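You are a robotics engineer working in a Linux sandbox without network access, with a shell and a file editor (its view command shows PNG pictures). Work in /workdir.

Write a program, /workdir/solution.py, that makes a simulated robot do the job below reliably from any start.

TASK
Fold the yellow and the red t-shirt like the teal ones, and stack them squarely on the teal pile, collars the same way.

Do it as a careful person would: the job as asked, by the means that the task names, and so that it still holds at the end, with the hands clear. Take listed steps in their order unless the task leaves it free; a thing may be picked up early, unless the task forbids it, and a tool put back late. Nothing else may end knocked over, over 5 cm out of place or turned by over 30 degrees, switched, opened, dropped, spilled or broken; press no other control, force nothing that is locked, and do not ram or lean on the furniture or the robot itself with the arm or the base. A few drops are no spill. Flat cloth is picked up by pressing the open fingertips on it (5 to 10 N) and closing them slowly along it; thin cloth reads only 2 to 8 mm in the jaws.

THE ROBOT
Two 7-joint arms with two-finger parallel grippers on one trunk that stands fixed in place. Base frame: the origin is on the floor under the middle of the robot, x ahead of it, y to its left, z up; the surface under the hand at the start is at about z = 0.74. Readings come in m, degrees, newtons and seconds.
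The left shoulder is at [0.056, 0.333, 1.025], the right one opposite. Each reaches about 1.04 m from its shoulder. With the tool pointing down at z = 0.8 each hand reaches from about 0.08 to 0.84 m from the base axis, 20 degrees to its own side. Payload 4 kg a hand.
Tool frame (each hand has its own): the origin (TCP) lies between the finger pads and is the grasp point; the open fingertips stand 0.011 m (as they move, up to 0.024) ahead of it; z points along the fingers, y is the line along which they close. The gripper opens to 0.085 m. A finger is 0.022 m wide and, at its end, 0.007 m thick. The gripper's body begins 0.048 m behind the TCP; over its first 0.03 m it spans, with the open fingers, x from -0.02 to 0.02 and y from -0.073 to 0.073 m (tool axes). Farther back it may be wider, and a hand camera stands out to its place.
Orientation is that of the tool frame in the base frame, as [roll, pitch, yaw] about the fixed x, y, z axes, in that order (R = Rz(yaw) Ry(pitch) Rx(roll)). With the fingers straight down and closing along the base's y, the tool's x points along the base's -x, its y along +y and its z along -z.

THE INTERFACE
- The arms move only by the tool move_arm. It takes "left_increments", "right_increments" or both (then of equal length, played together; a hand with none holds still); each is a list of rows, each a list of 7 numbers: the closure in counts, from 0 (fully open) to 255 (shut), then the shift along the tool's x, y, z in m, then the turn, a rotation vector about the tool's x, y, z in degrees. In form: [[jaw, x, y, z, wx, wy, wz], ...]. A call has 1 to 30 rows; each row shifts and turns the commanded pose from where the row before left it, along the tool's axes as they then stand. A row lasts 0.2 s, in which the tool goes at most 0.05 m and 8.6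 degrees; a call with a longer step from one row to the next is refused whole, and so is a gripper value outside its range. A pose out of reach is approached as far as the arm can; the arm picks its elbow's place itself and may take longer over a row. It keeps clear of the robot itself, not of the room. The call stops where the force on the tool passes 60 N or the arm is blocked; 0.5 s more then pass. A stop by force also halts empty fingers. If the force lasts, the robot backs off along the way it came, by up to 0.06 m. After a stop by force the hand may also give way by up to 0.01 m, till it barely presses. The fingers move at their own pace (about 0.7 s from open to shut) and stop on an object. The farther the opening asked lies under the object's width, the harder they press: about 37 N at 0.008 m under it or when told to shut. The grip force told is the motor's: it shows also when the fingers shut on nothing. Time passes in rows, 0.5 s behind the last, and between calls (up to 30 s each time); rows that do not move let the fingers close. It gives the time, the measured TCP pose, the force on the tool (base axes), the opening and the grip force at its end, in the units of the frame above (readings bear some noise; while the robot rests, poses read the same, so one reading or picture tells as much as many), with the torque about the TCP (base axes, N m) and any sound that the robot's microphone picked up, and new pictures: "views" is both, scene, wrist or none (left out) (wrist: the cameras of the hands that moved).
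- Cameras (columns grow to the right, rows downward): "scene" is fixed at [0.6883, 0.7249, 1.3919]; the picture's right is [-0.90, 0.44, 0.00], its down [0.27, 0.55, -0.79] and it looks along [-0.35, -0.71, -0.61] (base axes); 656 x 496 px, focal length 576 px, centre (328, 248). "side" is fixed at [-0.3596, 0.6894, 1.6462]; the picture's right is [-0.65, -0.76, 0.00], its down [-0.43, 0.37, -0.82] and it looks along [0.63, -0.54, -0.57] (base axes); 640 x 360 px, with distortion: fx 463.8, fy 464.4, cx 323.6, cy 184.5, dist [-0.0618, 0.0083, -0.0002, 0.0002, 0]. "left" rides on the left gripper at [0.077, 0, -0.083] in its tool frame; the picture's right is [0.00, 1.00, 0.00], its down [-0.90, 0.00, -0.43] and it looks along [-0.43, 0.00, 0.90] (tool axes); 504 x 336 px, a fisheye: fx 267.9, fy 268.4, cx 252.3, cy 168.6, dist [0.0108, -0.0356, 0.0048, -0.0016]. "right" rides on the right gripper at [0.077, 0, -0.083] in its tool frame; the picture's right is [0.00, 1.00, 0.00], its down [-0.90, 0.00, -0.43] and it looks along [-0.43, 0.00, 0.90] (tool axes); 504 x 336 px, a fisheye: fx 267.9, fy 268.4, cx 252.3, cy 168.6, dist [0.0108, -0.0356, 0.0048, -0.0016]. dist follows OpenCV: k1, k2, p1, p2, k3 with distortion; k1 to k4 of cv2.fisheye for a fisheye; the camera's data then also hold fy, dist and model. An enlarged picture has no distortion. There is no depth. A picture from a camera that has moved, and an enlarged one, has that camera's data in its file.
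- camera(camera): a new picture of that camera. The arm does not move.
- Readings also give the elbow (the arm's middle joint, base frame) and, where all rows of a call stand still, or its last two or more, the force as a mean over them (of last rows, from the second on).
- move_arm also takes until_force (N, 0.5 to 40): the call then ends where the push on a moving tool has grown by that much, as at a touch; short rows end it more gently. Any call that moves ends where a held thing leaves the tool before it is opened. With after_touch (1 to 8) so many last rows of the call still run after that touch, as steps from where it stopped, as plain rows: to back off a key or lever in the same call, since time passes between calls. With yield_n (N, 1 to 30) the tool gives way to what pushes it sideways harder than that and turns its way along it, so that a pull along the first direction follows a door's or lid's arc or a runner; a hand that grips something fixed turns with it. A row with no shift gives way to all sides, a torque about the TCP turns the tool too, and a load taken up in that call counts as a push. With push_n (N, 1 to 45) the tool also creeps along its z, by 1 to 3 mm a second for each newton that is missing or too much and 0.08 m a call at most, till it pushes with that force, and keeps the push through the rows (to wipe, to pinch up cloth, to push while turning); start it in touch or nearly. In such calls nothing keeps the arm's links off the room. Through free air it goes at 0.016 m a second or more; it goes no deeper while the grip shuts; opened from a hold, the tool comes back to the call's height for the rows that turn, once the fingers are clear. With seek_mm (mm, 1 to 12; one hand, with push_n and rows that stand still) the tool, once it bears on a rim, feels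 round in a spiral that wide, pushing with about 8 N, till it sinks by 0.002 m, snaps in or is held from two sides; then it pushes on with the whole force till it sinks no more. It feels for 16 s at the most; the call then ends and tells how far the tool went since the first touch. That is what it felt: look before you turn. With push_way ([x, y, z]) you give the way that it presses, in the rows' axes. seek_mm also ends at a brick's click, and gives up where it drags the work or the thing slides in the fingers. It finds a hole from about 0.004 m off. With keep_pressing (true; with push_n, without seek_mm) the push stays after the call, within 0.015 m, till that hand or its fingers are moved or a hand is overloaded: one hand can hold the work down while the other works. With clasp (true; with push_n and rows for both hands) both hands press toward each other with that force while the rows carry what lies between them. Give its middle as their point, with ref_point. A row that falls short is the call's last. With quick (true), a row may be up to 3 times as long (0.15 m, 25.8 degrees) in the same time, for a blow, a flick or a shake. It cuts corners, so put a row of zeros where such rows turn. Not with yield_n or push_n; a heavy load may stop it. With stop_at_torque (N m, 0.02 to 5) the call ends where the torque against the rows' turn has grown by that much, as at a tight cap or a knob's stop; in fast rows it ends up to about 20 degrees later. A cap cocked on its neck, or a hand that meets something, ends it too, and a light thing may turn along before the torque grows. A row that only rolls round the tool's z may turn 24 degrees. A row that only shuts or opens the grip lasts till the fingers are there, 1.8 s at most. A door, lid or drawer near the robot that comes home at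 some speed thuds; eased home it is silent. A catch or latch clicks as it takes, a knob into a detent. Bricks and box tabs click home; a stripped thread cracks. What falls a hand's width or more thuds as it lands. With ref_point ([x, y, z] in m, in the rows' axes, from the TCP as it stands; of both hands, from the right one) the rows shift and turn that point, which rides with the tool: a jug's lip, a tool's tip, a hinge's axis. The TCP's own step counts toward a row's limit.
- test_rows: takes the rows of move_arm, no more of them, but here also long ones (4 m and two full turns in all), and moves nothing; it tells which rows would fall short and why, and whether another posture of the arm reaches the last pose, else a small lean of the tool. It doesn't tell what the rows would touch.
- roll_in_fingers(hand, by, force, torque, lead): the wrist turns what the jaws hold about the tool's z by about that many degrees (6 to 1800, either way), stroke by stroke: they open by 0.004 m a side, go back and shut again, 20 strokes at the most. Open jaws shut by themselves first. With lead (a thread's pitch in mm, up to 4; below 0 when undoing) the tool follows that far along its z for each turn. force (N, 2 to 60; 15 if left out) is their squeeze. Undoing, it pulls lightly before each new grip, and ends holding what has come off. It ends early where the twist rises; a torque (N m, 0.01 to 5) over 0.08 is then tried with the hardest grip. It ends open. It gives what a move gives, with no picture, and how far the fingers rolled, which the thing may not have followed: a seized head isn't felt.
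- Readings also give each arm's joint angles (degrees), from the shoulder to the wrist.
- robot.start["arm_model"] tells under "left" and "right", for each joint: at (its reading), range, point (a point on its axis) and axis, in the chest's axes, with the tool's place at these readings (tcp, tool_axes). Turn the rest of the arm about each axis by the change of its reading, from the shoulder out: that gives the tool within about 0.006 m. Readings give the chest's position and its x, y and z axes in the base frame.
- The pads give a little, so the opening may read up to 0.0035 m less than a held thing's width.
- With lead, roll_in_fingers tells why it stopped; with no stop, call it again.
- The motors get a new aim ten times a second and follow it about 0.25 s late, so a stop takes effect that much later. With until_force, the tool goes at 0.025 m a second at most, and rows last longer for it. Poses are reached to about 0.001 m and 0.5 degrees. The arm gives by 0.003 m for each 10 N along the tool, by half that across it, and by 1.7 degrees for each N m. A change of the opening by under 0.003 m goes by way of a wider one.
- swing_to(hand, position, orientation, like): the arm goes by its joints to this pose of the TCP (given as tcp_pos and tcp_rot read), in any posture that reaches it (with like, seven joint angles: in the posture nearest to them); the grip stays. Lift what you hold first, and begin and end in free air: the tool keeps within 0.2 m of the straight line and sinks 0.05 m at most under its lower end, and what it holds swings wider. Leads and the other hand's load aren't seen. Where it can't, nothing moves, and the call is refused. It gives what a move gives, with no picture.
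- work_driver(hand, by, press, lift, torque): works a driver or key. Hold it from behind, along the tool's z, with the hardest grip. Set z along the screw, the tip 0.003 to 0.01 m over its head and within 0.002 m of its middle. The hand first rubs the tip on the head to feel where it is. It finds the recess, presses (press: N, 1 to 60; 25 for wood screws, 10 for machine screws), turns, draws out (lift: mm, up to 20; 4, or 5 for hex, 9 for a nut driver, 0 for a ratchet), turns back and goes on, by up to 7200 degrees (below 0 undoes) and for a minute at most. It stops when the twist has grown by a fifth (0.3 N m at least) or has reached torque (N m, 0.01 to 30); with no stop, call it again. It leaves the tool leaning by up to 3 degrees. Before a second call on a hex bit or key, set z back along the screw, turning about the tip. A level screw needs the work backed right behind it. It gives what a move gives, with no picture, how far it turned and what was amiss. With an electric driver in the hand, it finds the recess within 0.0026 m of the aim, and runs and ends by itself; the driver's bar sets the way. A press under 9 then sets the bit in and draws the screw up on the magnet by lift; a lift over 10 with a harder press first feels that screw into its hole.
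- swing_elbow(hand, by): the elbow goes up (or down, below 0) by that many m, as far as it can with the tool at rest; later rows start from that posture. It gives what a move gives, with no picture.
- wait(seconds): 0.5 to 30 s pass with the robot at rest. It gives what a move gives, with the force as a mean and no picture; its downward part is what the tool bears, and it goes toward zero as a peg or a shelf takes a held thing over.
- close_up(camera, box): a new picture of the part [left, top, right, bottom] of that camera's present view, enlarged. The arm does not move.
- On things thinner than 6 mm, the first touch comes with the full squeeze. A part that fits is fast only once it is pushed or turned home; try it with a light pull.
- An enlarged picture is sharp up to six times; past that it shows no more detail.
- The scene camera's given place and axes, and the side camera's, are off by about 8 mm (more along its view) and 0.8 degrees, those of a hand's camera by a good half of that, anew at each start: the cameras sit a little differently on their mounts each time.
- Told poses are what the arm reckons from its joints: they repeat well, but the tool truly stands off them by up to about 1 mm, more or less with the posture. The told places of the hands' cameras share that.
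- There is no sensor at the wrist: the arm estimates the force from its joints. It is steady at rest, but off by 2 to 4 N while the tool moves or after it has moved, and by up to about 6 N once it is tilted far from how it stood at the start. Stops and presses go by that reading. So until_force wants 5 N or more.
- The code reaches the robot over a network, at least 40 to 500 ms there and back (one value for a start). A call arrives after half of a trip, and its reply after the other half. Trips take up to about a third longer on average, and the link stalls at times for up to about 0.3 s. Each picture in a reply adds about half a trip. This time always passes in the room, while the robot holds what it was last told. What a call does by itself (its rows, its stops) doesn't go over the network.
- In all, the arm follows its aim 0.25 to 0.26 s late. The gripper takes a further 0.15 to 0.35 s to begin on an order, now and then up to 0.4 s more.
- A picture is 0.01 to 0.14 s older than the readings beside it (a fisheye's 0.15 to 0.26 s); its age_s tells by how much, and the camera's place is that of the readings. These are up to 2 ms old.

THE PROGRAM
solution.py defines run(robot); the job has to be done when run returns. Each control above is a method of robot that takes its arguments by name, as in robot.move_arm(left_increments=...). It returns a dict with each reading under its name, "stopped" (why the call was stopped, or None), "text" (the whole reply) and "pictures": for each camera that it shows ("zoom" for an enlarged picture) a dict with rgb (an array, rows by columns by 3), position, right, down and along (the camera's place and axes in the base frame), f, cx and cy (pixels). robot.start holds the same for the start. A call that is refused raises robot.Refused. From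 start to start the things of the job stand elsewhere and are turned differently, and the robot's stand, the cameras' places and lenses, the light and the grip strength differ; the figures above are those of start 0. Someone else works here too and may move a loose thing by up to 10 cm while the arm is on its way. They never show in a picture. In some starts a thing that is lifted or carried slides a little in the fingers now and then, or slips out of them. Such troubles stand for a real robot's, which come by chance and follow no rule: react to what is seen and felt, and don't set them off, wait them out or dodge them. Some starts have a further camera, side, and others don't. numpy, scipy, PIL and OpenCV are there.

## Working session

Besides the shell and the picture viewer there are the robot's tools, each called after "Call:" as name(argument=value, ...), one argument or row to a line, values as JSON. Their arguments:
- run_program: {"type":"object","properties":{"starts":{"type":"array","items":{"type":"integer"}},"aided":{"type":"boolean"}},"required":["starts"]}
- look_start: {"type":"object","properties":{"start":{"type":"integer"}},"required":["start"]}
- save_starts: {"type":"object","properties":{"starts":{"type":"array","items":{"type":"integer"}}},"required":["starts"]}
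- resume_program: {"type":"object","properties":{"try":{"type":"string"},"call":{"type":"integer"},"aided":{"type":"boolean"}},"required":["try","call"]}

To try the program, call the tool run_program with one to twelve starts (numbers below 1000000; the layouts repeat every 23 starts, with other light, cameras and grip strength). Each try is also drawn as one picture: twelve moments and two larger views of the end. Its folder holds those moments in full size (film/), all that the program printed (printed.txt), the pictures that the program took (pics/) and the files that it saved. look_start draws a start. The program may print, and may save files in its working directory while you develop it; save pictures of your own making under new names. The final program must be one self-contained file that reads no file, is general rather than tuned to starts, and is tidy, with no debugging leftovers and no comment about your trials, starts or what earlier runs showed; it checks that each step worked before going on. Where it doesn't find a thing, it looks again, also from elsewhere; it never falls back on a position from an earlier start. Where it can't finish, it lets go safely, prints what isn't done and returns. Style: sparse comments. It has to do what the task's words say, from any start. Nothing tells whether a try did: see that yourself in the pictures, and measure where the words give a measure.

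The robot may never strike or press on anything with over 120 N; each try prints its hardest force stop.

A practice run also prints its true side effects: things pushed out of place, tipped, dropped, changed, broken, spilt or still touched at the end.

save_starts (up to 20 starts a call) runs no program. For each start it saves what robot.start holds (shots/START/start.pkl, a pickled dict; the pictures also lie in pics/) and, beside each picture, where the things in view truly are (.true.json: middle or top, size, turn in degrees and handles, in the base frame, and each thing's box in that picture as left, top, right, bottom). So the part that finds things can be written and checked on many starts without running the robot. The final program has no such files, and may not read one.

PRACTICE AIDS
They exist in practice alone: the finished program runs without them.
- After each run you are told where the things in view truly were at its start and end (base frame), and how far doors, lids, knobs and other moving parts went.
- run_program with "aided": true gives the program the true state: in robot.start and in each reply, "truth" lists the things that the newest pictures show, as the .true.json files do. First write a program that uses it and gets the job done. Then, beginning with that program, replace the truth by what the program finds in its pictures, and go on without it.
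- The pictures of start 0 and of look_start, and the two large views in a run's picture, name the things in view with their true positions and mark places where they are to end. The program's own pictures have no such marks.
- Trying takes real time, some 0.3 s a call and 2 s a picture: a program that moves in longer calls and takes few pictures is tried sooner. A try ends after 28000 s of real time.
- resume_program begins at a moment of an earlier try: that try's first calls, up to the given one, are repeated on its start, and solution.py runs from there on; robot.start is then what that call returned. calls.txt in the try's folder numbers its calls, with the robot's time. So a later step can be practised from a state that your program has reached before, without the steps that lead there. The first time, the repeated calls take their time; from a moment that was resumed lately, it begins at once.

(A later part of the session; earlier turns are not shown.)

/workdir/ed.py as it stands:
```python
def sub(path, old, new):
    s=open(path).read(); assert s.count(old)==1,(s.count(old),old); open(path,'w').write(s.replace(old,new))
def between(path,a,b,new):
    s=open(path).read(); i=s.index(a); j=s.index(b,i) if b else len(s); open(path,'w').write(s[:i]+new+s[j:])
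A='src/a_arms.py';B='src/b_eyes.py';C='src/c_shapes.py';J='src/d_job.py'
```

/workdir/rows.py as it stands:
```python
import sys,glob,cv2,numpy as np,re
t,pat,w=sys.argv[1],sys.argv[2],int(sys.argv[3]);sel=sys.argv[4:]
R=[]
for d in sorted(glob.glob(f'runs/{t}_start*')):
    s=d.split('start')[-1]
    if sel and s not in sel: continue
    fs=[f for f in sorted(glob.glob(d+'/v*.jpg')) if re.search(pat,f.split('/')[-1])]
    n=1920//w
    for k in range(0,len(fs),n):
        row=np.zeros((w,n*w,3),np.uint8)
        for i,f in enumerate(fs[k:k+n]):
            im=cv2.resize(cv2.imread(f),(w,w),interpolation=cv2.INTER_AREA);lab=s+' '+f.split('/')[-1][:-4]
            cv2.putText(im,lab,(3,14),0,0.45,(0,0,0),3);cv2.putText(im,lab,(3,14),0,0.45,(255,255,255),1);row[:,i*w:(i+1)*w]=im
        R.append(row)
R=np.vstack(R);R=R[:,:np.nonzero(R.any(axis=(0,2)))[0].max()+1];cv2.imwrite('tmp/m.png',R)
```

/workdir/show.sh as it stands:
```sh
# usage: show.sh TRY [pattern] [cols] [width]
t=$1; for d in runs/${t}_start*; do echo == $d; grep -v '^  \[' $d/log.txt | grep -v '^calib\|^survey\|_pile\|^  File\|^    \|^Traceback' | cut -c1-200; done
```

Call:
run_program(
  starts=[24,25,26,30,31,33,41,43],
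  aided=true,
)

```text
start 24: the program ran to its end; ended at 757 s after 283 calls; force stops 0; side effects: none; picture: runs/025_start24/film.png
truly, at the start (base frame, m): yellow t-shirt middle [0.526, 0.305, 0.766], its own corners (two of the hem, then the upper outer ends) [[0.541, 0.293, 0.741], [0.525, 0.358, 0.741], [0.515, 0.399, 0.745], [0.568, 0.215, 0.741]], the middle of its top edge [0.559, 0.415, 0.741], 24% lying open; red t-shirt middle [0.749, -0.368, 0.766], its own corners (two of the hem, then the upper outer ends) [[0.766, -0.359, 0.741], [0.7, -0.347, 0.741], [0.658, -0.34, 0.745], [0.848, -0.365, 0.741]], the middle of its top edge [0.661, -0.293, 0.741], 24% lying open; folded teal t-shirt middle [0.435, -0.385, 0.771], turned -89.0 degrees; folded teal t-shirt middle [0.445, -0.38, 0.75], turned -91.0 degrees
truly, at the end (base frame, m): yellow t-shirt middle [0.424, -0.385, 0.792], its own corners (two of the hem, then the upper outer ends) [[0.543, -0.325, 0.791], [0.539, -0.412, 0.788], [0.446, -0.472, 0.794], [0.456, -0.44, 0.802]], the middle of its top edge [0.532, -0.376, 0.786], 26% lying open; red t-shirt middle [0.424, -0.374, 0.814], its own corners (two of the hem, then the upper outer ends) [[0.527, -0.301, 0.807], [0.541, -0.447, 0.819], [0.449, -0.465, 0.829], [0.488, -0.403, 0.822]], the middle of its top edge [0.528, -0.37, 0.797], 27% lying open

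start 25: the program ran to its end; ended at 789 s after 266 calls; force stops 0; side effects: none; picture: runs/025_start25/film.png
truly, at the start (base frame, m): yellow t-shirt middle [0.634, 0.244, 0.766], its own corners (two of the hem, then the upper outer ends) [[0.653, 0.242, 0.741], [0.605, 0.288, 0.741], [0.574, 0.317, 0.745], [0.717, 0.19, 0.741]], the middle of its top edge [0.603, 0.354, 0.741], 24% lying open; red t-shirt middle [0.797, -0.461, 0.766], its own corners (two of the hem, then the upper outer ends) [[0.816, -0.467, 0.741], [0.778, -0.412, 0.741], [0.754, -0.377, 0.745], [0.868, -0.53, 0.741]], the middle of its top edge [0.79, -0.347, 0.741], 24% lying open; folded teal t-shirt middle [0.485, -0.484, 0.771], turned -89.0 degrees; folded teal t-shirt middle [0.495, -0.48, 0.75], turned -91.0 degrees
truly, at the end (base frame, m): yellow t-shirt middle [0.479, -0.489, 0.792], its own corners (two of the hem, then the upper outer ends) [[0.588, -0.391, 0.787], [0.573, -0.516, 0.796], [0.506, -0.565, 0.796], [0.52, -0.536, 0.803]], the middle of its top edge [0.589, -0.498, 0.784], 28% lying open; red t-shirt middle [0.474, -0.488, 0.816], its own corners (two of the hem, then the upper outer ends) [[0.581, -0.419, 0.814], [0.579, -0.54, 0.813], [0.49, -0.554, 0.83], [0.504, -0.523, 0.83]], the middle of its top edge [0.584, -0.483, 0.807], 27% lying open

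start 26: the program ran to its end; ended at 421 s after 144 calls; force stops 0; side effects: none; picture: runs/025_start26/film.png
truly, at the start (base frame, m): yellow t-shirt middle [0.482, 0.319, 0.766], its own corners (two of the hem, then the upper outer ends) [[0.497, 0.307, 0.741], [0.481, 0.372, 0.741], [0.471, 0.413, 0.745], [0.525, 0.229, 0.741]], the middle of its top edge [0.515, 0.429, 0.741], 24% lying open; red t-shirt middle [0.756, -0.397, 0.766], its own corners (two of the hem, then the upper outer ends) [[0.775, -0.398, 0.741], [0.725, -0.354, 0.741], [0.693, -0.326, 0.745], [0.841, -0.447, 0.741]], the middle of its top edge [0.72, -0.288, 0.741], 24% lying open; folded teal t-shirt middle [0.435, -0.385, 0.771], turned -89.0 degrees; folded teal t-shirt middle [0.445, -0.381, 0.75], turned -91.0 degrees
truly, at the end (base frame, m): yellow t-shirt middle [0.442, 0.094, 0.753], its own corners (two of the hem, then the upper outer ends) [[0.327, 0.194, 0.75], [0.309, 0.09, 0.742], [0.447, 0.143, 0.75], [0.464, 0.135, 0.756]], the middle of its top edge [0.356, 0.117, 0.742], 28% lying open; red t-shirt middle [0.756, -0.397, 0.766], its own corners (two of the hem, then the upper outer ends) [[0.775, -0.398, 0.741], [0.725, -0.354, 0.741], [0.693, -0.326, 0.745], [0.841, -0.447, 0.741]], the middle of its top edge [0.72, -0.288, 0.741], 24% lying open

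start 30: the program ran to its end; ended at 846 s after 294 calls; force stops 0; side effects: none; picture: runs/025_start30/film.png
truly, at the start (base frame, m): yellow t-shirt middle [0.394, 0.291, 0.766], its own corners (two of the hem, then the upper outer ends) [[0.413, 0.287, 0.741], [0.371, 0.339, 0.741], [0.344, 0.372, 0.745], [0.47, 0.228, 0.741]], the middle of its top edge [0.378, 0.405, 0.741], 24% lying open; red t-shirt middle [0.64, -0.368, 0.766], its own corners (two of the hem, then the upper outer ends) [[0.658, -0.362, 0.741], [0.595, -0.34, 0.741], [0.555, -0.327, 0.745], [0.738, -0.381, 0.741]], the middle of its top edge [0.565, -0.281, 0.741], 24% lying open; folded teal t-shirt middle [0.335, -0.385, 0.771], turned -89.0 degrees
truly, at the end (base frame, m): yellow t-shirt middle [0.318, -0.38, 0.791], its own corners (two of the hem, then the upper outer ends) [[0.427, -0.316, 0.788], [0.425, -0.426, 0.785], [0.342, -0.487, 0.78], [0.381, -0.42, 0.797]], the middle of its top edge [0.43, -0.371, 0.785], 28% lying open; red t-shirt middle [0.307, -0.382, 0.812], its own corners (two of the hem, then the upper outer ends) [[0.42, -0.323, 0.801], [0.44, -0.426, 0.805], [0.324, -0.334, 0.813], [0.323, -0.331, 0.807]], the middle of its top edge [0.415, -0.393, 0.806], 26% lying open

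start 31: the program ran to its end; ended at 797 s after 274 calls; force stops 0; side effects: none; picture: runs/025_start31/film.png
truly, at the start (base frame, m): yellow t-shirt middle [0.464, 0.407, 0.766], its own corners (two of the hem, then the upper outer ends) [[0.483, 0.406, 0.741], [0.432, 0.449, 0.741], [0.399, 0.475, 0.745], [0.551, 0.36, 0.741]], the middle of its top edge [0.424, 0.514, 0.741], 24% lying open; red t-shirt middle [0.694, -0.265, 0.766], its own corners (two of the hem, then the upper outer ends) [[0.713, -0.262, 0.741], [0.656, -0.227, 0.741], [0.619, -0.206, 0.745], [0.787, -0.298, 0.741]], the middle of its top edge [0.64, -0.163, 0.741], 24% lying open; folded teal t-shirt middle [0.385, -0.335, 0.771], turned -89.0 degrees; folded teal t-shirt middle [0.395, -0.33, 0.75], turned -91.0 degrees
truly, at the end (base frame, m): yellow t-shirt middle [0.376, -0.334, 0.793], its own corners (two of the hem, then the upper outer ends) [[0.487, -0.268, 0.789], [0.474, -0.353, 0.79], [0.42, -0.384, 0.798], [0.413, -0.381, 0.803]], the middle of its top edge [0.488, -0.335, 0.783], 26% lying open; red t-shirt middle [0.377, -0.34, 0.816], its own corners (two of the hem, then the upper outer ends) [[0.483, -0.262, 0.804], [0.491, -0.372, 0.804], [0.396, -0.4, 0.817], [0.411, -0.396, 0.829]], the middle of its top edge [0.485, -0.342, 0.8], 26% lying open

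start 33: the program ran to its end; ended at 770 s after 278 calls; force stops 0; side effects: none; picture: runs/025_start33/film.png
truly, at the start (base frame, m): yellow t-shirt middle [0.609, 0.334, 0.766], its own corners (two of the hem, then the upper outer ends) [[0.628, 0.33, 0.741], [0.586, 0.382, 0.741], [0.56, 0.415, 0.745], [0.685, 0.27, 0.741]], the middle of its top edge [0.593, 0.448, 0.741], 24% lying open; red t-shirt middle [0.746, -0.377, 0.766], its own corners (two of the hem, then the upper outer ends) [[0.765, -0.374, 0.741], [0.707, -0.342, 0.741], [0.669, -0.322, 0.745], [0.841, -0.406, 0.741]], the middle of its top edge [0.687, -0.278, 0.741], 24% lying open; folded teal t-shirt middle [0.435, -0.385, 0.771], turned -89.0 degrees; folded teal t-shirt middle [0.445, -0.381, 0.75], turned -91.0 degrees
truly, at the end (base frame, m): yellow t-shirt middle [0.426, -0.384, 0.791], its own corners (two of the hem, then the upper outer ends) [[0.532, -0.287, 0.779], [0.539, -0.437, 0.785], [0.45, -0.467, 0.801], [0.475, -0.421, 0.798]], the middle of its top edge [0.536, -0.393, 0.786], 28% lying open; red t-shirt middle [0.436, -0.375, 0.809], its own corners (two of the hem, then the upper outer ends) [[0.498, -0.26, 0.757], [0.512, -0.446, 0.812], [0.47, -0.356, 0.799], [0.499, -0.309, 0.804]], the middle of its top edge [0.558, -0.411, 0.78], 33% lying open

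start 41: the program ran to its end; ended at 476 s after 154 calls; force stops 3, the hardest at 60 N; side effects: tee pile on the floor; tee pile was pushed out of place; tee pile was pushed out of place; tee pile was dropped, not set down; picture: runs/025_start41/film.png
truly, at the start (base frame, m): yellow t-shirt middle [0.662, 0.359, 0.766], its own corners (two of the hem, then the upper outer ends) [[0.68, 0.357, 0.741], [0.631, 0.403, 0.741], [0.6, 0.431, 0.745], [0.746, 0.307, 0.741]], the middle of its top edge [0.628, 0.469, 0.741], 24% lying open; red t-shirt middle [0.806, -0.37, 0.766], its own corners (two of the hem, then the upper outer ends) [[0.824, -0.368, 0.741], [0.768, -0.332, 0.741], [0.733, -0.309, 0.745], [0.898, -0.406, 0.741]], the middle of its top edge [0.754, -0.267, 0.741], 24% lying open; folded teal t-shirt middle [0.485, -0.335, 0.771], turned -89.0 degrees; folded teal t-shirt middle [0.495, -0.331, 0.75], turned -91.0 degrees
truly, at the end (base frame, m): yellow t-shirt middle [0.461, 0.07, 0.751], its own corners (two of the hem, then the upper outer ends) [[0.451, -0.173, 0.747], [0.504, -0.046, 0.756], [0.359, 0.146, 0.741], [0.629, 0.031, 0.749]], the middle of its top edge [0.47, 0.233, 0.742], 46% lying open; red t-shirt middle [0.806, -0.37, 0.766], its own corners (two of the hem, then the upper outer ends) [[0.824, -0.368, 0.741], [0.768, -0.332, 0.741], [0.733, -0.309, 0.745], [0.898, -0.406, 0.741]], the middle of its top edge [0.754, -0.267, 0.741], 24% lying open; folded teal t-shirt middle [0.431, -0.376, 0.75], turned -113.0 degrees

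start 43: the program ran to its end; ended at 437 s after 137 calls; force stops 0; side effects: none; picture: runs/025_start43/film.png
truly, at the start (base frame, m): yellow t-shirt middle [0.564, 0.045, 0.766], its own corners (two of the hem, then the upper outer ends) [[0.579, 0.033, 0.741], [0.562, 0.098, 0.741], [0.551, 0.139, 0.745], [0.607, -0.044, 0.741]], the middle of its top edge [0.595, 0.155, 0.741], 24% lying open; red t-shirt middle [0.675, -0.637, 0.766], its own corners (two of the hem, then the upper outer ends) [[0.693, -0.633, 0.741], [0.634, -0.602, 0.741], [0.597, -0.583, 0.745], [0.77, -0.664, 0.741]], the middle of its top edge [0.614, -0.539, 0.741], 24% lying open; folded teal t-shirt middle [0.385, -0.635, 0.771], turned -89.0 degrees; folded teal t-shirt middle [0.395, -0.63, 0.75], turned -91.0 degrees
truly, at the end (base frame, m): yellow t-shirt middle [0.429, 0.042, 0.753], its own corners (two of the hem, then the upper outer ends) [[0.325, 0.126, 0.742], [0.287, 0.048, 0.745], [0.396, -0.041, 0.752], [0.408, 0.004, 0.748]], the middle of its top edge [0.342, 0.074, 0.742], 27% lying open; red t-shirt middle [0.675, -0.637, 0.766], its own corners (two of the hem, then the upper outer ends) [[0.693, -0.633, 0.741], [0.634, -0.602, 0.741], [0.597, -0.583, 0.745], [0.77, -0.664, 0.741]], the middle of its top edge [0.614, -0.539, 0.741], 24% lying open
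```

```bash
cd /workdir; sh show.sh 025 | grep -v '^fit\|^elbow\|^span\|^pinch\|_lay\|_side\|^shove\|_strip\|_fold ' | sed 's/call [0-9]* //' | cut -c1-170; python3 rows.py 025 'fold|strip|turned|carry|packet|placed' 190 24 25 26 30
```

```text
== runs/025_start24
REFUSED swing_to it found no way there; nothing moved
misfit 6.763000011444092
folded 0.242 0.434 0.005 collar -0.04 [0.078, 0.081, 0.081, 0.079, 0.08, 0.082, 0.083] [0.161, 0.162, 0.161, 0.159, 0.163, 0.164, 0.158]
folded 0.172 0.436 0.009 collar 0.004 [0.081, 0.08, 0.082, 0.083, 0.083, 0.09, 0.08] [0.093, 0.095, 0.094, 0.09, 0.088, 0.087, 0.087]
SHOW v08_turned yellow size [0.44, 0.171, 0.011, 0.004] angle 159.59 top 0.779
SHOW v10_carry yellow size [0.23, 0.176, 0.008] slant 40 top 0.78
SHOW v11_placed yellow size [0.216, 0.175, 0.015, 0.0] off [0.0, 0.004] turn 1.938 top 0.821
SHOW v12_placed yellow size [0.219, 0.175, 0.014, 0.0] off [-0.003, 0.005] turn 1.25 top 0.822
misfit 7.120999813079834
folded 0.228 0.435 0.01 collar -0.038 [0.065, 0.07, 0.072, 0.077, 0.082, 0.084, 0.085] [0.152, 0.152, 0.152, 0.152, 0.154, 0.156, 0.153]
folded 0.179 0.438 0.013 collar -0.002 [0.094, 0.092, 0.091, 0.091, 0.093, 0.104, 0.084] [0.087, 0.087, 0.089, 0.088, 0.09, 0.089, 0.086]
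SHOW v19_turned red size [0.441, 0.178, 0.013, 0.0] angle 158.308 top 0.765
SHOW v20_carry red size [0.236, 0.181, 0.012] slant 42 top 0.795
SHOW v21_placed red size [0.211, 0.192, 0.01, -0.006] off [0.001, 0.013] turn 5.188 top 0.844
SHOW v22_placed red size [0.217, 0.191, 0.01, -0.01] off [-0.003, 0.012] turn 4.576 top 0.844
SHOW v23_placed red size [0.218, 0.188, 0.009, -0.012] off [-0.002, 0.01] turn 3.285 top 0.838
== runs/025_start25
REFUSED swing_to it found no way there; nothing moved
misfit 6.335000038146973
folded 0.249 0.437 0.015 collar -0.038 [0.087, 0.087, 0.088, 0.085, 0.085, 0.087, 0.089] [0.154, 0.158, 0.161, 0.161, 0.167, 0.177, 0.169]
folded 0.176 0.44 0.004 collar 0.008 [0.077, 0.079, 0.081, 0.081, 0.079, 0.081, 0.082] [0.099, 0.099, 0.1, 0.095, 0.093, 0.094, 0.095]
SHOW v08_turned yellow size [0.443, 0.175, 0.004, 0.002] angle 159.523 top 0.769
SHOW v10_carry yellow size [0.227, 0.182, 0.003] slant 60 top 0.777
SHOW v11_placed yellow size [0.223, 0.188, 0.012, -0.018] off [0.003, 0.001] turn 0.006 top 0.816
SHOW v12_placed yellow size [0.223, 0.189, 0.012, -0.016] off [0.001, 0.002] turn -0.294 top 0.815
misfit 7.321000099182129
folded 0.25 0.44 0.01 collar -0.04 [0.081, 0.083, 0.083, 0.084, 0.085, 0.09, 0.09] [0.167, 0.164, 0.163, 0.161, 0.175, 0.173, 0.149]
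folded 0.175 0.439 0.007 collar 0.002 [0.081, 0.085, 0.086, 0.086, 0.085, 0.086, 0.086] [0.089, 0.089, 0.088, 0.088, 0.089, 0.091, 0.092]
SHOW v18_turned red size [0.441, 0.173, 0.008, 0.0] angle 159.254 top 0.779
SHOW v19_carry red size [0.23, 0.181, 0.006] slant 60 top 0.786
SHOW v20_placed red size [0.223, 0.187, 0.008, -0.006] off [0.003, -0.0] turn 2.967 top 0.85
SHOW v21_placed red size [0.224, 0.185, 0.007, 0.004] off [-0.0, -0.001] turn 1.17 top 0.852
== runs/025_start26
misfit 7.808000087738037
misfit 7.693999767303467
folded 0.26 0.435 0.018 collar 0.04 [0.074, 0.081, 0.079, 0.087, 0.094, 0.101, 0.107] [0.17, 0.168, 0.165, 0.163, 0.182, 0.183, 0.171]
folded 0.187 0.445 0.009 collar -0.008 [0.094, 0.091, 0.085, 0.082, 0.083, 0.084, 0.084] [0.1, 0.103, 0.099, 0.099, 0.101, 0.103, 0.105]
SHOW v09_turned yellow size [0.446, 0.188, 0.008, 0.008] angle 160.103 top 0.777
SHOW v10_packet yellow size [0.245, 0.188, 0.006] top 0.778
MISHAP the cross fold is askew
<run_path>.Mishap: the yellow t-shirt could not be folded

== runs/025_start30
REFUSED swing_to it found no way there; nothing moved
misfit 7.188000202178955
folded 0.226 0.432 0.007 collar -0.036 [0.071, 0.072, 0.08, 0.079, 0.078, 0.079, 0.084] [0.153, 0.151, 0.148, 0.148, 0.151, 0.151, 0.149]
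folded 0.177 0.434 0.013 collar 0.0 [0.084, 0.085, 0.089, 0.086, 0.101, 0.096, 0.085] [0.091, 0.09, 0.094, 0.093, 0.087, 0.084, 0.085]
SHOW v08_turned yellow size [0.432, 0.176, 0.013, -0.002] angle 160.052 top 0.767
SHOW v10_carry yellow size [0.224, 0.186, 0.006] slant 40 top 0.781
SHOW v11_placed yellow size [0.216, 0.197, 0.017, 0.008] off [-0.005, 0.005] turn -1.162 top 0.822
SHOW v12_placed yellow size [0.219, 0.194, 0.017, 0.008] off [-0.007, 0.005] turn -1.165 top 0.821
REFUSED swing_to it found no way there; nothing moved
misfit 7.835999965667725
misfit 4.7729997634887695
folded 0.246 0.434 0.008 collar 0.04 [0.073, 0.077, 0.081, 0.084, 0.085, 0.089, 0.091] [0.163, 0.162, 0.161, 0.161, 0.169, 0.169, 0.164]
folded 0.169 0.441 0.002 collar 0.002 [0.088, 0.088, 0.088, 0.088, 0.087, 0.083, 0.084] [0.08, 0.081, 0.083, 0.084, 0.084, 0.082, 0.082]
SHOW v20_turned red size [0.441, 0.168, 0.005, 0.002] angle 160.463 top 0.768
SHOW v21_carry red size [0.235, 0.172, 0.002] slant 40 top 0.778
SHOW v22_placed red size [0.216, 0.177, 0.011, -0.018] off [-0.011, 0.004] turn 4.845 top 0.841
SHOW v23_placed red size [0.223, 0.177, 0.011, 0.004] off [-0.013, 0.003] turn 4.463 top 0.831
SHOW v24_placed red size [0.221, 0.177, 0.011, 0.008] off [-0.012, 0.002] turn 3.811 top 0.831
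== runs/025_start31
misfit 6.176000118255615
folded 0.249 0.435 0.012 collar -0.04 [0.082, 0.088, 0.087, 0.084, 0.083, 0.085, 0.087] [0.16, 0.16, 0.16, 0.162, 0.172, 0.176, 0.17]
folded 0.172 0.437 0.007 collar 0.002 [0.078, 0.082, 0.084, 0.085, 0.085, 0.084, 0.087] [0.088, 0.094, 0.092, 0.087, 0.085, 0.086, 0.087]
SHOW v07_turned yellow size [0.442, 0.171, 0.008, 0.0] angle 160.394 top 0.77
SHOW v09_carry yellow size [0.225, 0.175, 0.002] slant 40 top 0.778
SHOW v10_placed yellow size [0.22, 0.169, 0.004, -0.024] off [0.0, 0.006] turn 4.52 top 0.833
SHOW v11_placed yellow size [0.223, 0.17, 0.004, -0.024] off [-0.001, 0.005] turn 4.577 top 0.83
SHOW v12_placed yellow size [0.222, 0.171, 0.004, -0.012] off [-0.001, 0.004] turn 3.942 top 0.824
misfit 6.413000106811523
folded 0.249 0.436 0.035 collar -0.04 [0.087, 0.088, 0.087, 0.083, 0.082, 0.083, 0.082] [0.156, 0.157, 0.158, 0.157, 0.166, 0.198, 0.167]
folded 0.169 0.44 0.004 collar -0.002 [0.084, 0.086, 0.088, 0.088, 0.087, 0.086, 0.087] [0.084, 0.084, 0.084, 0.082, 0.081, 0.083, 0.082]
SHOW v19_turned red size [0.442, 0.17, 0.008, -0.002] angle 159.919 top 0.778
SHOW v20_carry red size [0.229, 0.173, 0.005] slant 40 top 0.777
SHOW v21_placed red size [0.221, 0.183, 0.007, -0.022] off [0.007, 0.004] turn 6.19 top 0.844
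SHOW v22_placed red size [0.22, 0.184, 0.009, -0.018] off [0.002, 0.002] turn 5.457 top 0.844
SHOW v23_placed red size [0.22, 0.184, 0.01, -0.018] off [0.002, 0.001] turn 4.98 top 0.84
== runs/025_start33
REFUSED swing_to it found no way there; nothing moved
misfit 4.701000213623047
folded 0.251 0.435 0.009 collar -0.034 [0.086, 0.089, 0.09, 0.09, 0.09, 0.095, 0.099] [0.162, 0.161, 0.161, 0.159, 0.157, 0.165, 0.16]
folded 0.18 0.439 0.006 collar 0.012 [0.075, 0.08, 0.082, 0.084, 0.08, 0.075, 0.074] [0.103, 0.104, 0.104, 0.102, 0.1, 0.101, 0.102]
SHOW v08_turned yellow size [0.442, 0.179, 0.007, 0.016] angle 158.857 top 0.776
SHOW v10_carry yellow size [0.225, 0.183, 0.004] slant 42 top 0.78
SHOW v11_placed yellow size [0.224, 0.191, 0.009, -0.024] off [0.005, 0.008] turn 3.517 top 0.823
SHOW v12_placed yellow size [0.225, 0.19, 0.009, -0.022] off [0.003, 0.008] turn 3.925 top 0.823
misfit 16.98200035095215
misfit 5.211999893188477
folded 0.258 0.432 0.039 collar 0.026 [0.099, 0.102, 0.103, 0.102, 0.104, 0.106, 0.104] [0.134, 0.13, 0.133, 0.138, 0.176, 0.194, 0.162]
folded 0.189 0.441 0.005 collar -0.014 [0.078, 0.075, 0.083, 0.083, 0.082, 0.085, 0.085] [0.106, 0.111, 0.111, 0.11, 0.109, 0.109, 0.107]
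SHOW v19_turned red size [0.439, 0.189, 0.005, -0.012] angle 158.717 top 0.78
SHOW v20_carry red size [0.227, 0.191, 0.003] slant 44 top 0.796
SHOW v21_placed red size [0.219, 0.219, 0.01, -0.04] off [0.012, 0.01] turn 1.563 top 0.842
SHOW v22_placed red size [0.221, 0.22, 0.01, -0.04] off [0.009, 0.011] turn 0.317 top 0.84
SHOW v23_placed red size [0.222, 0.22, 0.01, -0.04] off [0.008, 0.009] turn 0.223 top 0.84
== runs/025_start41
MISHAP the cloth is not in the fingers
MISHAP stopped in row 18 (right hand): the force on the tool passed its limit at 60 N (the readings are from after the stop); the commanded pose is now the measured one
MISHAP stopped in row 11 (right hand): the held thing left the tool; the commanded pose is now the measured one
MISHAP stopped in row 3 (right hand): the force on the tool passed its limit at 60 N (the readings are from after the stop); the commanded pose is now the measured one
MISHAP stopped in row 3 (right hand): the force on the tool passed its limit at 60 N (the readings are from after the stop); the commanded pose is now the measured one
MISHAP stopped in row 3 (right hand): the held thing left the tool; the commanded pose is now the measured one
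MISHAP it does not come to lie flat
<run_path>.Mishap: the yellow t-shirt could not be folded

== runs/025_start43
misfit 6.335999965667725
folded 0.24 0.434 0.014 collar -0.04 [0.067, 0.075, 0.077, 0.079, 0.084, 0.091, 0.092] [0.159, 0.16, 0.158, 0.157, 0.169, 0.168, 0.159]
folded 0.179 0.436 0.008 collar 0.002 [0.09, 0.089, 0.087, 0.087, 0.087, 0.095, 0.083] [0.088, 0.092, 0.092, 0.091, 0.092, 0.095, 0.096]
SHOW v08_turned yellow size [0.441, 0.179, 0.01, 0.01] angle 159.431 top 0.773
SHOW v10_carry yellow size [0.232, 0.178, 0.01] slant 60 top 0.785
MISHAP no way to the pose
<run_path>.Mishap: the yellow t-shirt could not be folded
```

View /workdir/tmp/m.png

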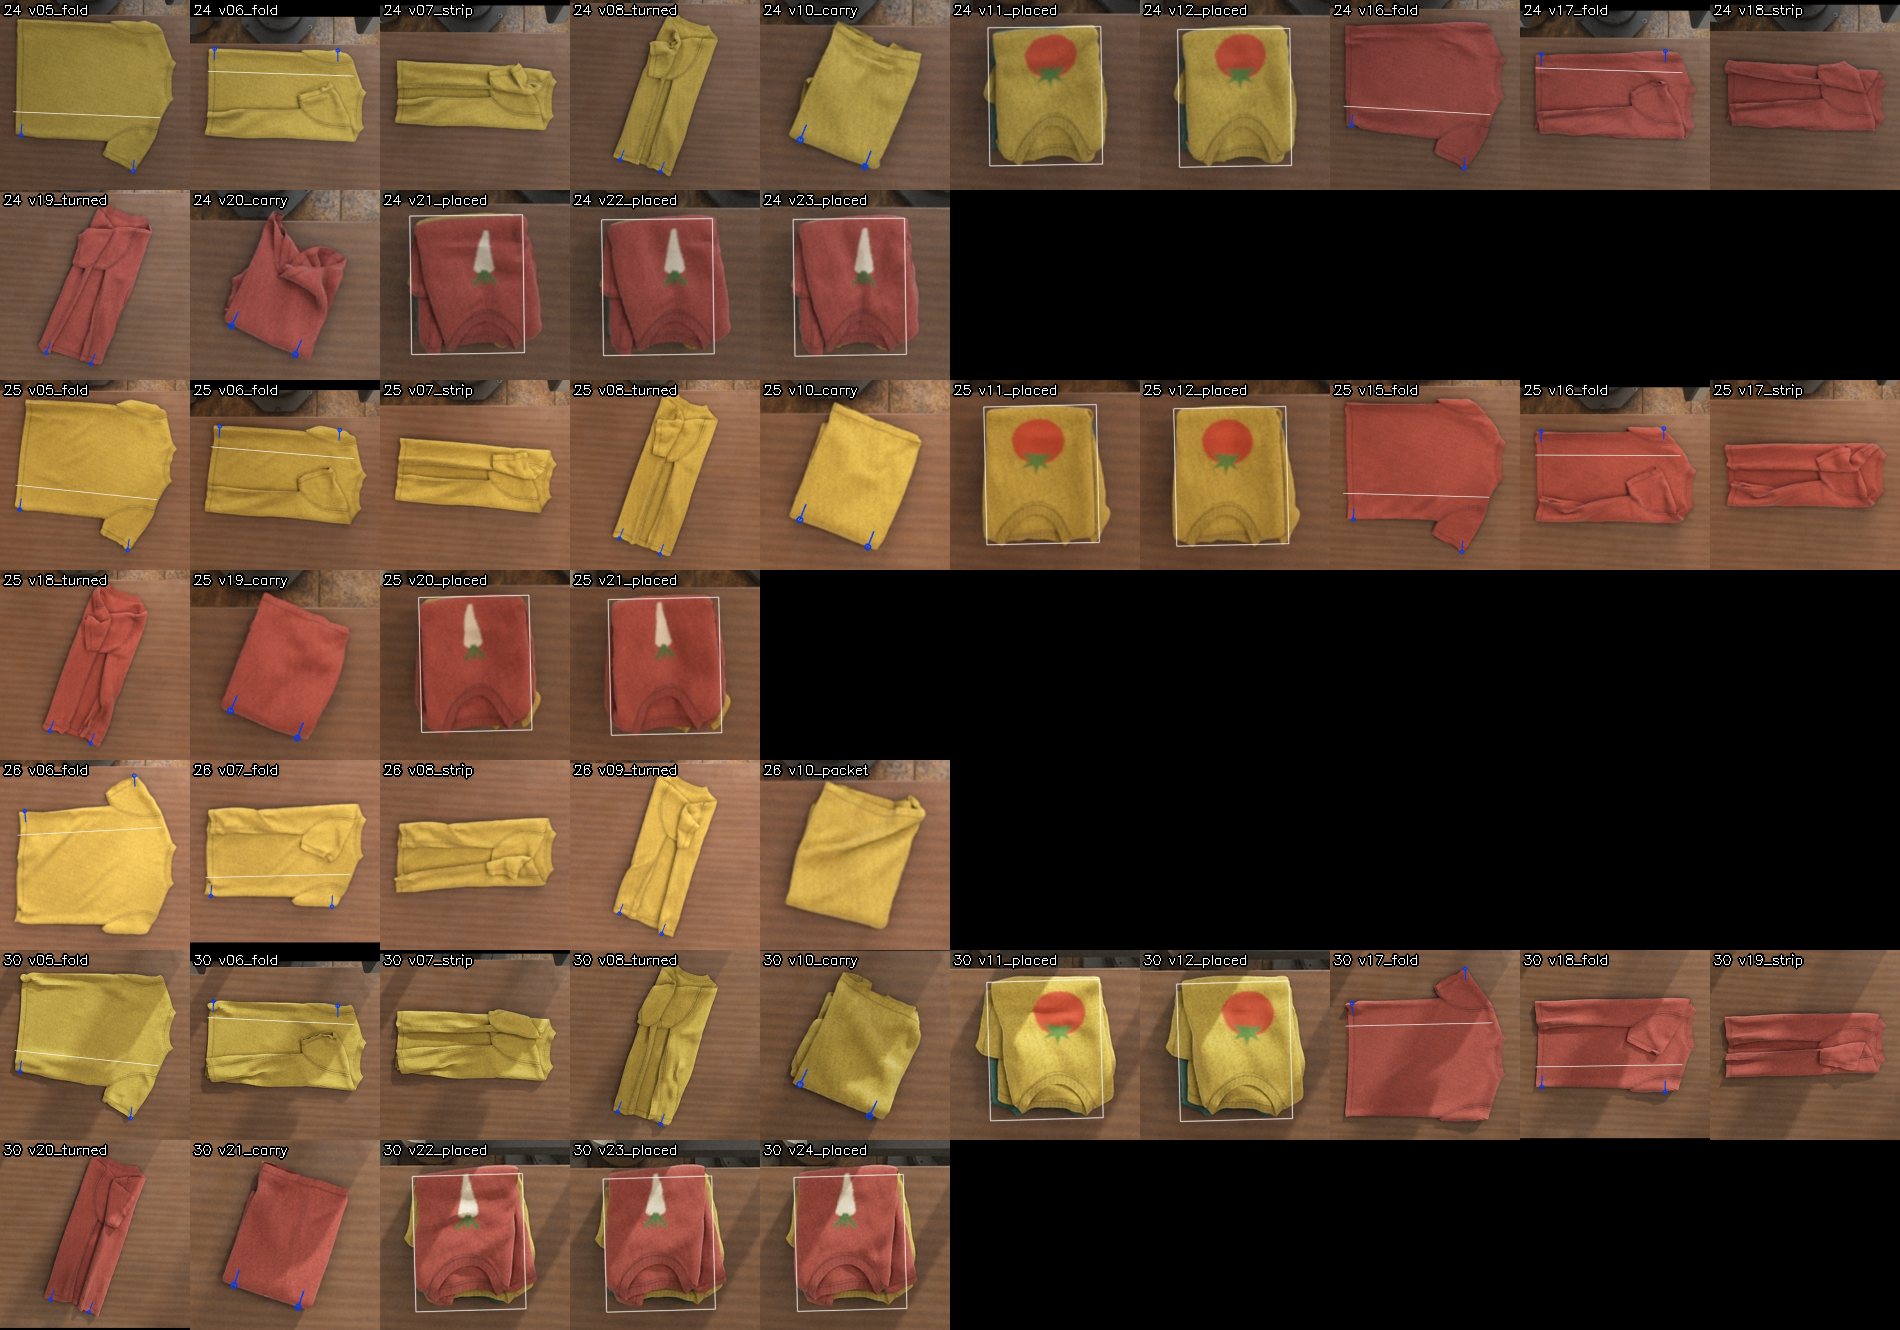

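```bash
cd /workdir; grep -n -v '^  \[' runs/025_start41/log.txt | cut -c1-150 | head -40; python3 rows.py 025 '.' 190 41
```

```text
12:calib left [0.002, 0.004]
18:calib right [0.005, 0.008]
21:SHOW v01_pile teal call 26 centre [0.486, -0.334] size [0.219, 0.178] top None
32:survey 0.74 0.04 [0.583, 0.059]
39:fit 57.868 0.219 0.0 [0.0, 0.0, 0.0] [0.387, 0.033] [1.0, 0.0, 0.0] [0.334, -0.23]
44:shove at 0.016 0
49:fit 22.431 0.228 0.0 [0.0, 0.0, 0.0] [0.392, 0.032] [1.0, 0.0, 0.0] [0.342, -0.223]
50:SHOW v02_lay yellow call 53 flip False top 0.797
55:pinch 3.1 4.5
58:span 0.259
64:fit 27.124 0.882 0.001 [0.25, 1.0, 0.973] [0.276, 0.192] [0.188, 0.808, 0.108] [0.291, -0.21]
65:SHOW v03_lay yellow call 65 flip False top 0.78
70:pinch 3.6 3.1
73:span 0.262
79:fit 13.634 0.982 0.0 [1.0, 0.962, 0.892] [0.334, 0.173] [0.125, 1.0, 1.0] [0.32, -0.222]
80:SHOW v04_side yellow call 77 flip False top 0.769
85:pinch 2.8 3.9
88:MISHAP the cloth is not in the fingers
95:fit 177.832 0.334 0.0 [1.0, 0.0, 0.0] [0.329, 0.224] [0.25, 0.0, 0.0] [0.334, -0.235]
96:SHOW v05_lay yellow call 90 flip False top 0.79
101:pinch 3.6 2.8
104:span 0.494
106:MISHAP stopped in row 18 (right hand): the force on the tool passed its limit at 60 N (the readings are from after the stop); the commanded pose i
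112:fit 68.46 0.592 0.0 [0.938, 0.0, 0.0] [0.392, 0.177] [0.0, 0.346, 1.0] [0.318, -0.178]
113:SHOW v06_lay yellow call 103 flip False top 0.783
118:MISHAP stopped in row 11 (right hand): the held thing left the tool; the commanded pose is now the measured one
124:fit 67.714 0.588 0.0 [1.0, 0.0, 0.0] [0.384, 0.167] [0.0, 0.0, 0.811] [0.317, -0.177]
125:SHOW v07_lay yellow call 113 flip False top 0.779
130:MISHAP stopped in row 3 (right hand): the force on the tool passed its limit at 60 N (the readings are from after the stop); the commanded pose is
136:fit 67.468 0.587 0.0 [1.0, 0.0, 0.0] [0.383, 0.168] [0.0, 0.0, 0.811] [0.322, -0.176]
137:SHOW v08_lay yellow call 123 flip False top 0.776
142:MISHAP stopped in row 3 (right hand): the force on the tool passed its limit at 60 N (the readings are from after the stop); the commanded pose is
148:fit 67.526 0.585 0.0 [1.0, 0.0, 0.0] [0.383, 0.168] [0.0, 0.0, 0.784] [0.32, -0.177]
149:SHOW v09_lay yellow call 133 flip False top 0.776
154:pinch 4.5 39.5
156:MISHAP stopped in row 3 (right hand): the held thing left the tool; the commanded pose is now the measured one
162:fit 67.267 0.579 0.0 [1.0, 0.0, 0.0] [0.377, 0.173] [0.0, 0.0, 0.784] [0.325, -0.175]
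163:SHOW v10_lay yellow call 144 flip False top 0.786
168:pinch 3.9 2.5
171:span 0.476
```

View /workdir/tmp/m.png

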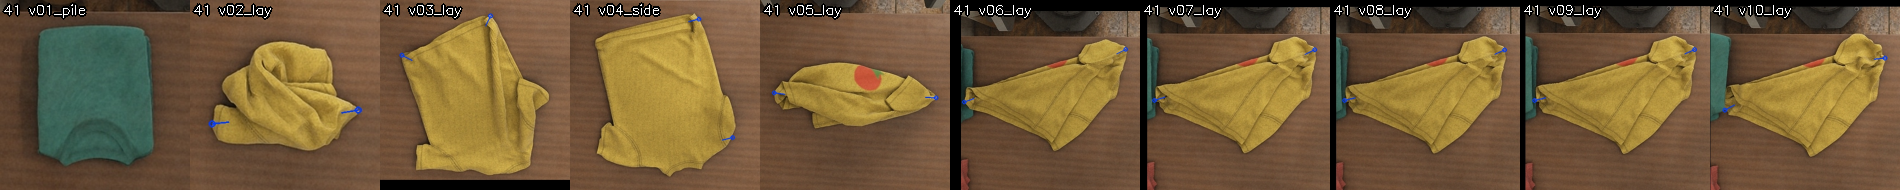

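```bash
cd /workdir && sed -n 81,106p runs/025_start41/log.txt | sed 's/ q\[[^]]*\]//g; s/real=[0-9]* //' | cut -c1-260; grep -h '^span' runs/025*/log.txt | awk '{printf $2" "}'; echo; grep -h '^pinch' runs/025*/log.txt | cut -c7- | tr '\n' ';'; python3 rows.py 025 'carry|placed' 310 31 33
```

```text
  [78] swing t=226.6 left [6.0, 63.0, -11.0, 36.0, 10.0, 82.0, -26.0] [5.0, 62.0, -10.0, 37.0, 9.0, 81.0, -25.0] None
  [79] swing t=229.4 right [44.0, 48.0, -20.0, 71.0, 16.0, 63.0, -52.0] [44.0, 48.0, -19.0, 72.0, 16.0, 62.0, -51.0] None
  [80] n1 t=230.9 l [0.733 0.233 0.862] e[0 0 1] w48.4 F[0 1 1] r [0.403 0.14  0.861] e[0 0 0] w48.4 F[-1  0  0]
  [81] n12 t=234.0 l [0.739 0.211 0.765] e[0 0 1] w2.8 F[2 2 2] r [0.408 0.12  0.766] e[0 2 3] w3.9 F[-1  2  4]
pinch 2.8 3.9
  [82] n14 t=237.7 l [0.704 0.224 1.164] e[-2  0  0] w2.5 F[ 0  2 -1] r [ 0.706 -0.108  1.164] e[ 2  0 -1] w3.6 F[0 0 0]
  [83] n3 t=240.7 l [0.705 0.274 1.166] e[ -1 -75   2] w2.5 F[ 0  2 -2] r [ 0.707 -0.158  1.165] e[ 1 74  1] w0.0 F[-1  0  0] stopped in row 2 (right hand): the held thing left the tool; the commanded pose is now the measured one
MISHAP the cloth is not in the fingers
  [84] n4 t=242.2 r [ 0.708 -0.157  1.17 ] e[0 1 0] w40.0 F[0 1 1]
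  [85] n30 t=249.9 l [0.584 0.12  0.969] e[   1 -188   57] w2.5 F[1 1 0] r [ 0.42  -0.441  1.062] e[0 0 0] w40.0 F[0 0 1]
  [86] n10 t=252.8 l [0.582 0.309 0.911] e[-1  0 -1] w40.3 F[0 1 0] r [ 0.42  -0.441  1.062] e[0 0 0] w40.0 F[0 1 1]
  [87] swing t=260.2 left [6.0, 18.0, 27.0, 87.0, -8.0, 77.0, 23.0] [4.0, 17.0, 26.0, 88.0, -8.0, 76.0, 23.0] None
  [88] swing t=265.1 right [49.0, 21.0, -29.0, 52.0, 36.0, 100.0, -66.0] [48.0, 21.0, -28.0, 52.0, 35.0, 100.0, -66.0] None
  [89] n1 t=266.6 l [0.47  0.439 1.042] e[0 0 0] w40.3 F[0 2 2] r [0.389 0.058 1.234] e[ 0 -1  0] w85.1 F[-1  0  1]
fit 177.832 0.334 0.0 [1.0, 0.0, 0.0] [0.329, 0.224] [0.25, 0.0, 0.0] [0.334, -0.235]
SHOW v05_lay yellow call 90 flip False top 0.79
  [91] swing t=269.6 left [1.0, 40.0, -4.0, 84.0, 3.0, 56.0, -4.0] [0.0, 40.0, -4.0, 85.0, 3.0, 56.0, -3.0] None
  [92] swing t=272.5 right [10.0, 45.0, -21.0, 80.0, 17.0, 59.0, -42.0] [9.0, 45.0, -22.0, 79.0, 18.0, 59.0, -42.0] None
  [93] n1 t=274.0 l [0.587 0.304 0.862] e[0 0 1] w48.4 F[2 3 0] r [ 0.574 -0.133  0.862] e[0 0 1] w48.4 F[0 0 1]
  [94] n12 t=277.2 l [0.587 0.284 0.769] e[1 1 5] w3.6 F[-1  5  7] r [ 0.579 -0.112  0.768] e[1 0 5] w2.8 F[-1 -2  8]
pinch 3.6 2.8
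  [95] n12 t=280.8 l [0.73  0.258 1.227] e[0 0 1] w3.6 F[ 0  1 -2] r [ 0.805 -0.12   1.225] e[0 0 0] w2.8 F[-2  0  1]
  [96] n3 t=284.7 l [0.718 0.317 1.227] e[  7 -37   1] w3.6 F[ 0 -3  0] r [ 0.818 -0.178  1.225] e[-8 38  0] w2.8 F[-2  4  0] stopped in row 3 (right hand): the force on the tool changed by as much as was asked; the commanded pose now lies on the row's line, a
span 0.494
  [97] n18 t=289.6 l [0.407 0.244 0.784] e[15  4 12] w3.6 F[ 2 -2  0] r [ 0.517 -0.239  0.801] e[23  4 29] w2.5 F[-1  4  2] stops so far: 1, the hardest at 60 N stopped in row 18 (right hand): the force on the tool passed its limit at 60 N (the readings are fr
MISHAP stopped in row 18 (right hand): the force on the tool passed its limit at 60 N (the readings are from after the stop); the commanded pose is now the measured one
0.27 0.302 0.375 0.28 0.288 0.383 0.277 0.304 0.394 0.293 0.36 0.277 0.288 0.396 0.394 0.258 0.274 0.369 0.275 0.263 0.38 0.37 0.252 0.386 0.269 0.308 0.379 0.271 0.285 0.388 0.279 0.376 0.399 0.259 0.262 0.494 0.476 0.253 0.281 0.385 
3.6 6.5;2.9 2.9;2.9 3.2;2.3 3.2;3.2 2.9;2.3 2.3;7.6 8.5;3.2 4.0;4.0 2.9;3.2 2.9;3.2 3.6;3.6 2.9;2.0 3.2;7.6 7.9;3.5 6.7;3.2 2.9;2.9 3.5;2.4 3.2;4.0 3.2;2.4 3.2;6.4 6.7;3.5 4.0;3.2 2.9;2.4 2.9;3.2 3.2;2.4 3.5;7.7 8.0;2.7 2.7;2.7 3.6;2.1 2.4;2.1 2.4;2.4 2.4;2.4 2.4;1.5 2.7;2.7;3.7 5.3;3.7 3.1;3.1 4.0;3.1 2.8;4.3 2.8;1.9 2.8;6.8 7.7;3.1 2.5;4.0 3.7;3.1 4.3;3.1 2.5;2.8 3.7;3.7 3.1;1.9 3.1;7.7 7.7;4.4 7.1;2.4 2.7;2.7 2.7;4.1 3.6;2.7 2.0;7.7 8.0;4.4 3.2;4.1 3.2;3.2 3.2;3.2 3.2;3.6 3.6;2.4 3.2;6.8 7.7;3.6 4.9;3.6 2.9;3.2 2.9;2.3 2.3;3.6 2.9;2.3 2.9;6.5 7.6;3.2 2.9;2.9 3.2;2.9 1.6;2.9;2.3 2.9;2.3 2.9;2.0 2.0;3.6 7.2;3.1 4.5;3.6 3.1;2.8 3.9;3.6 2.8;4.5 39.5;3.9 2.5;6.1 4.5;3.2 2.4;2.9 3.5;2.9 2.9;3.5 3.2;2.9 3.2;7.2 8.3;
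```

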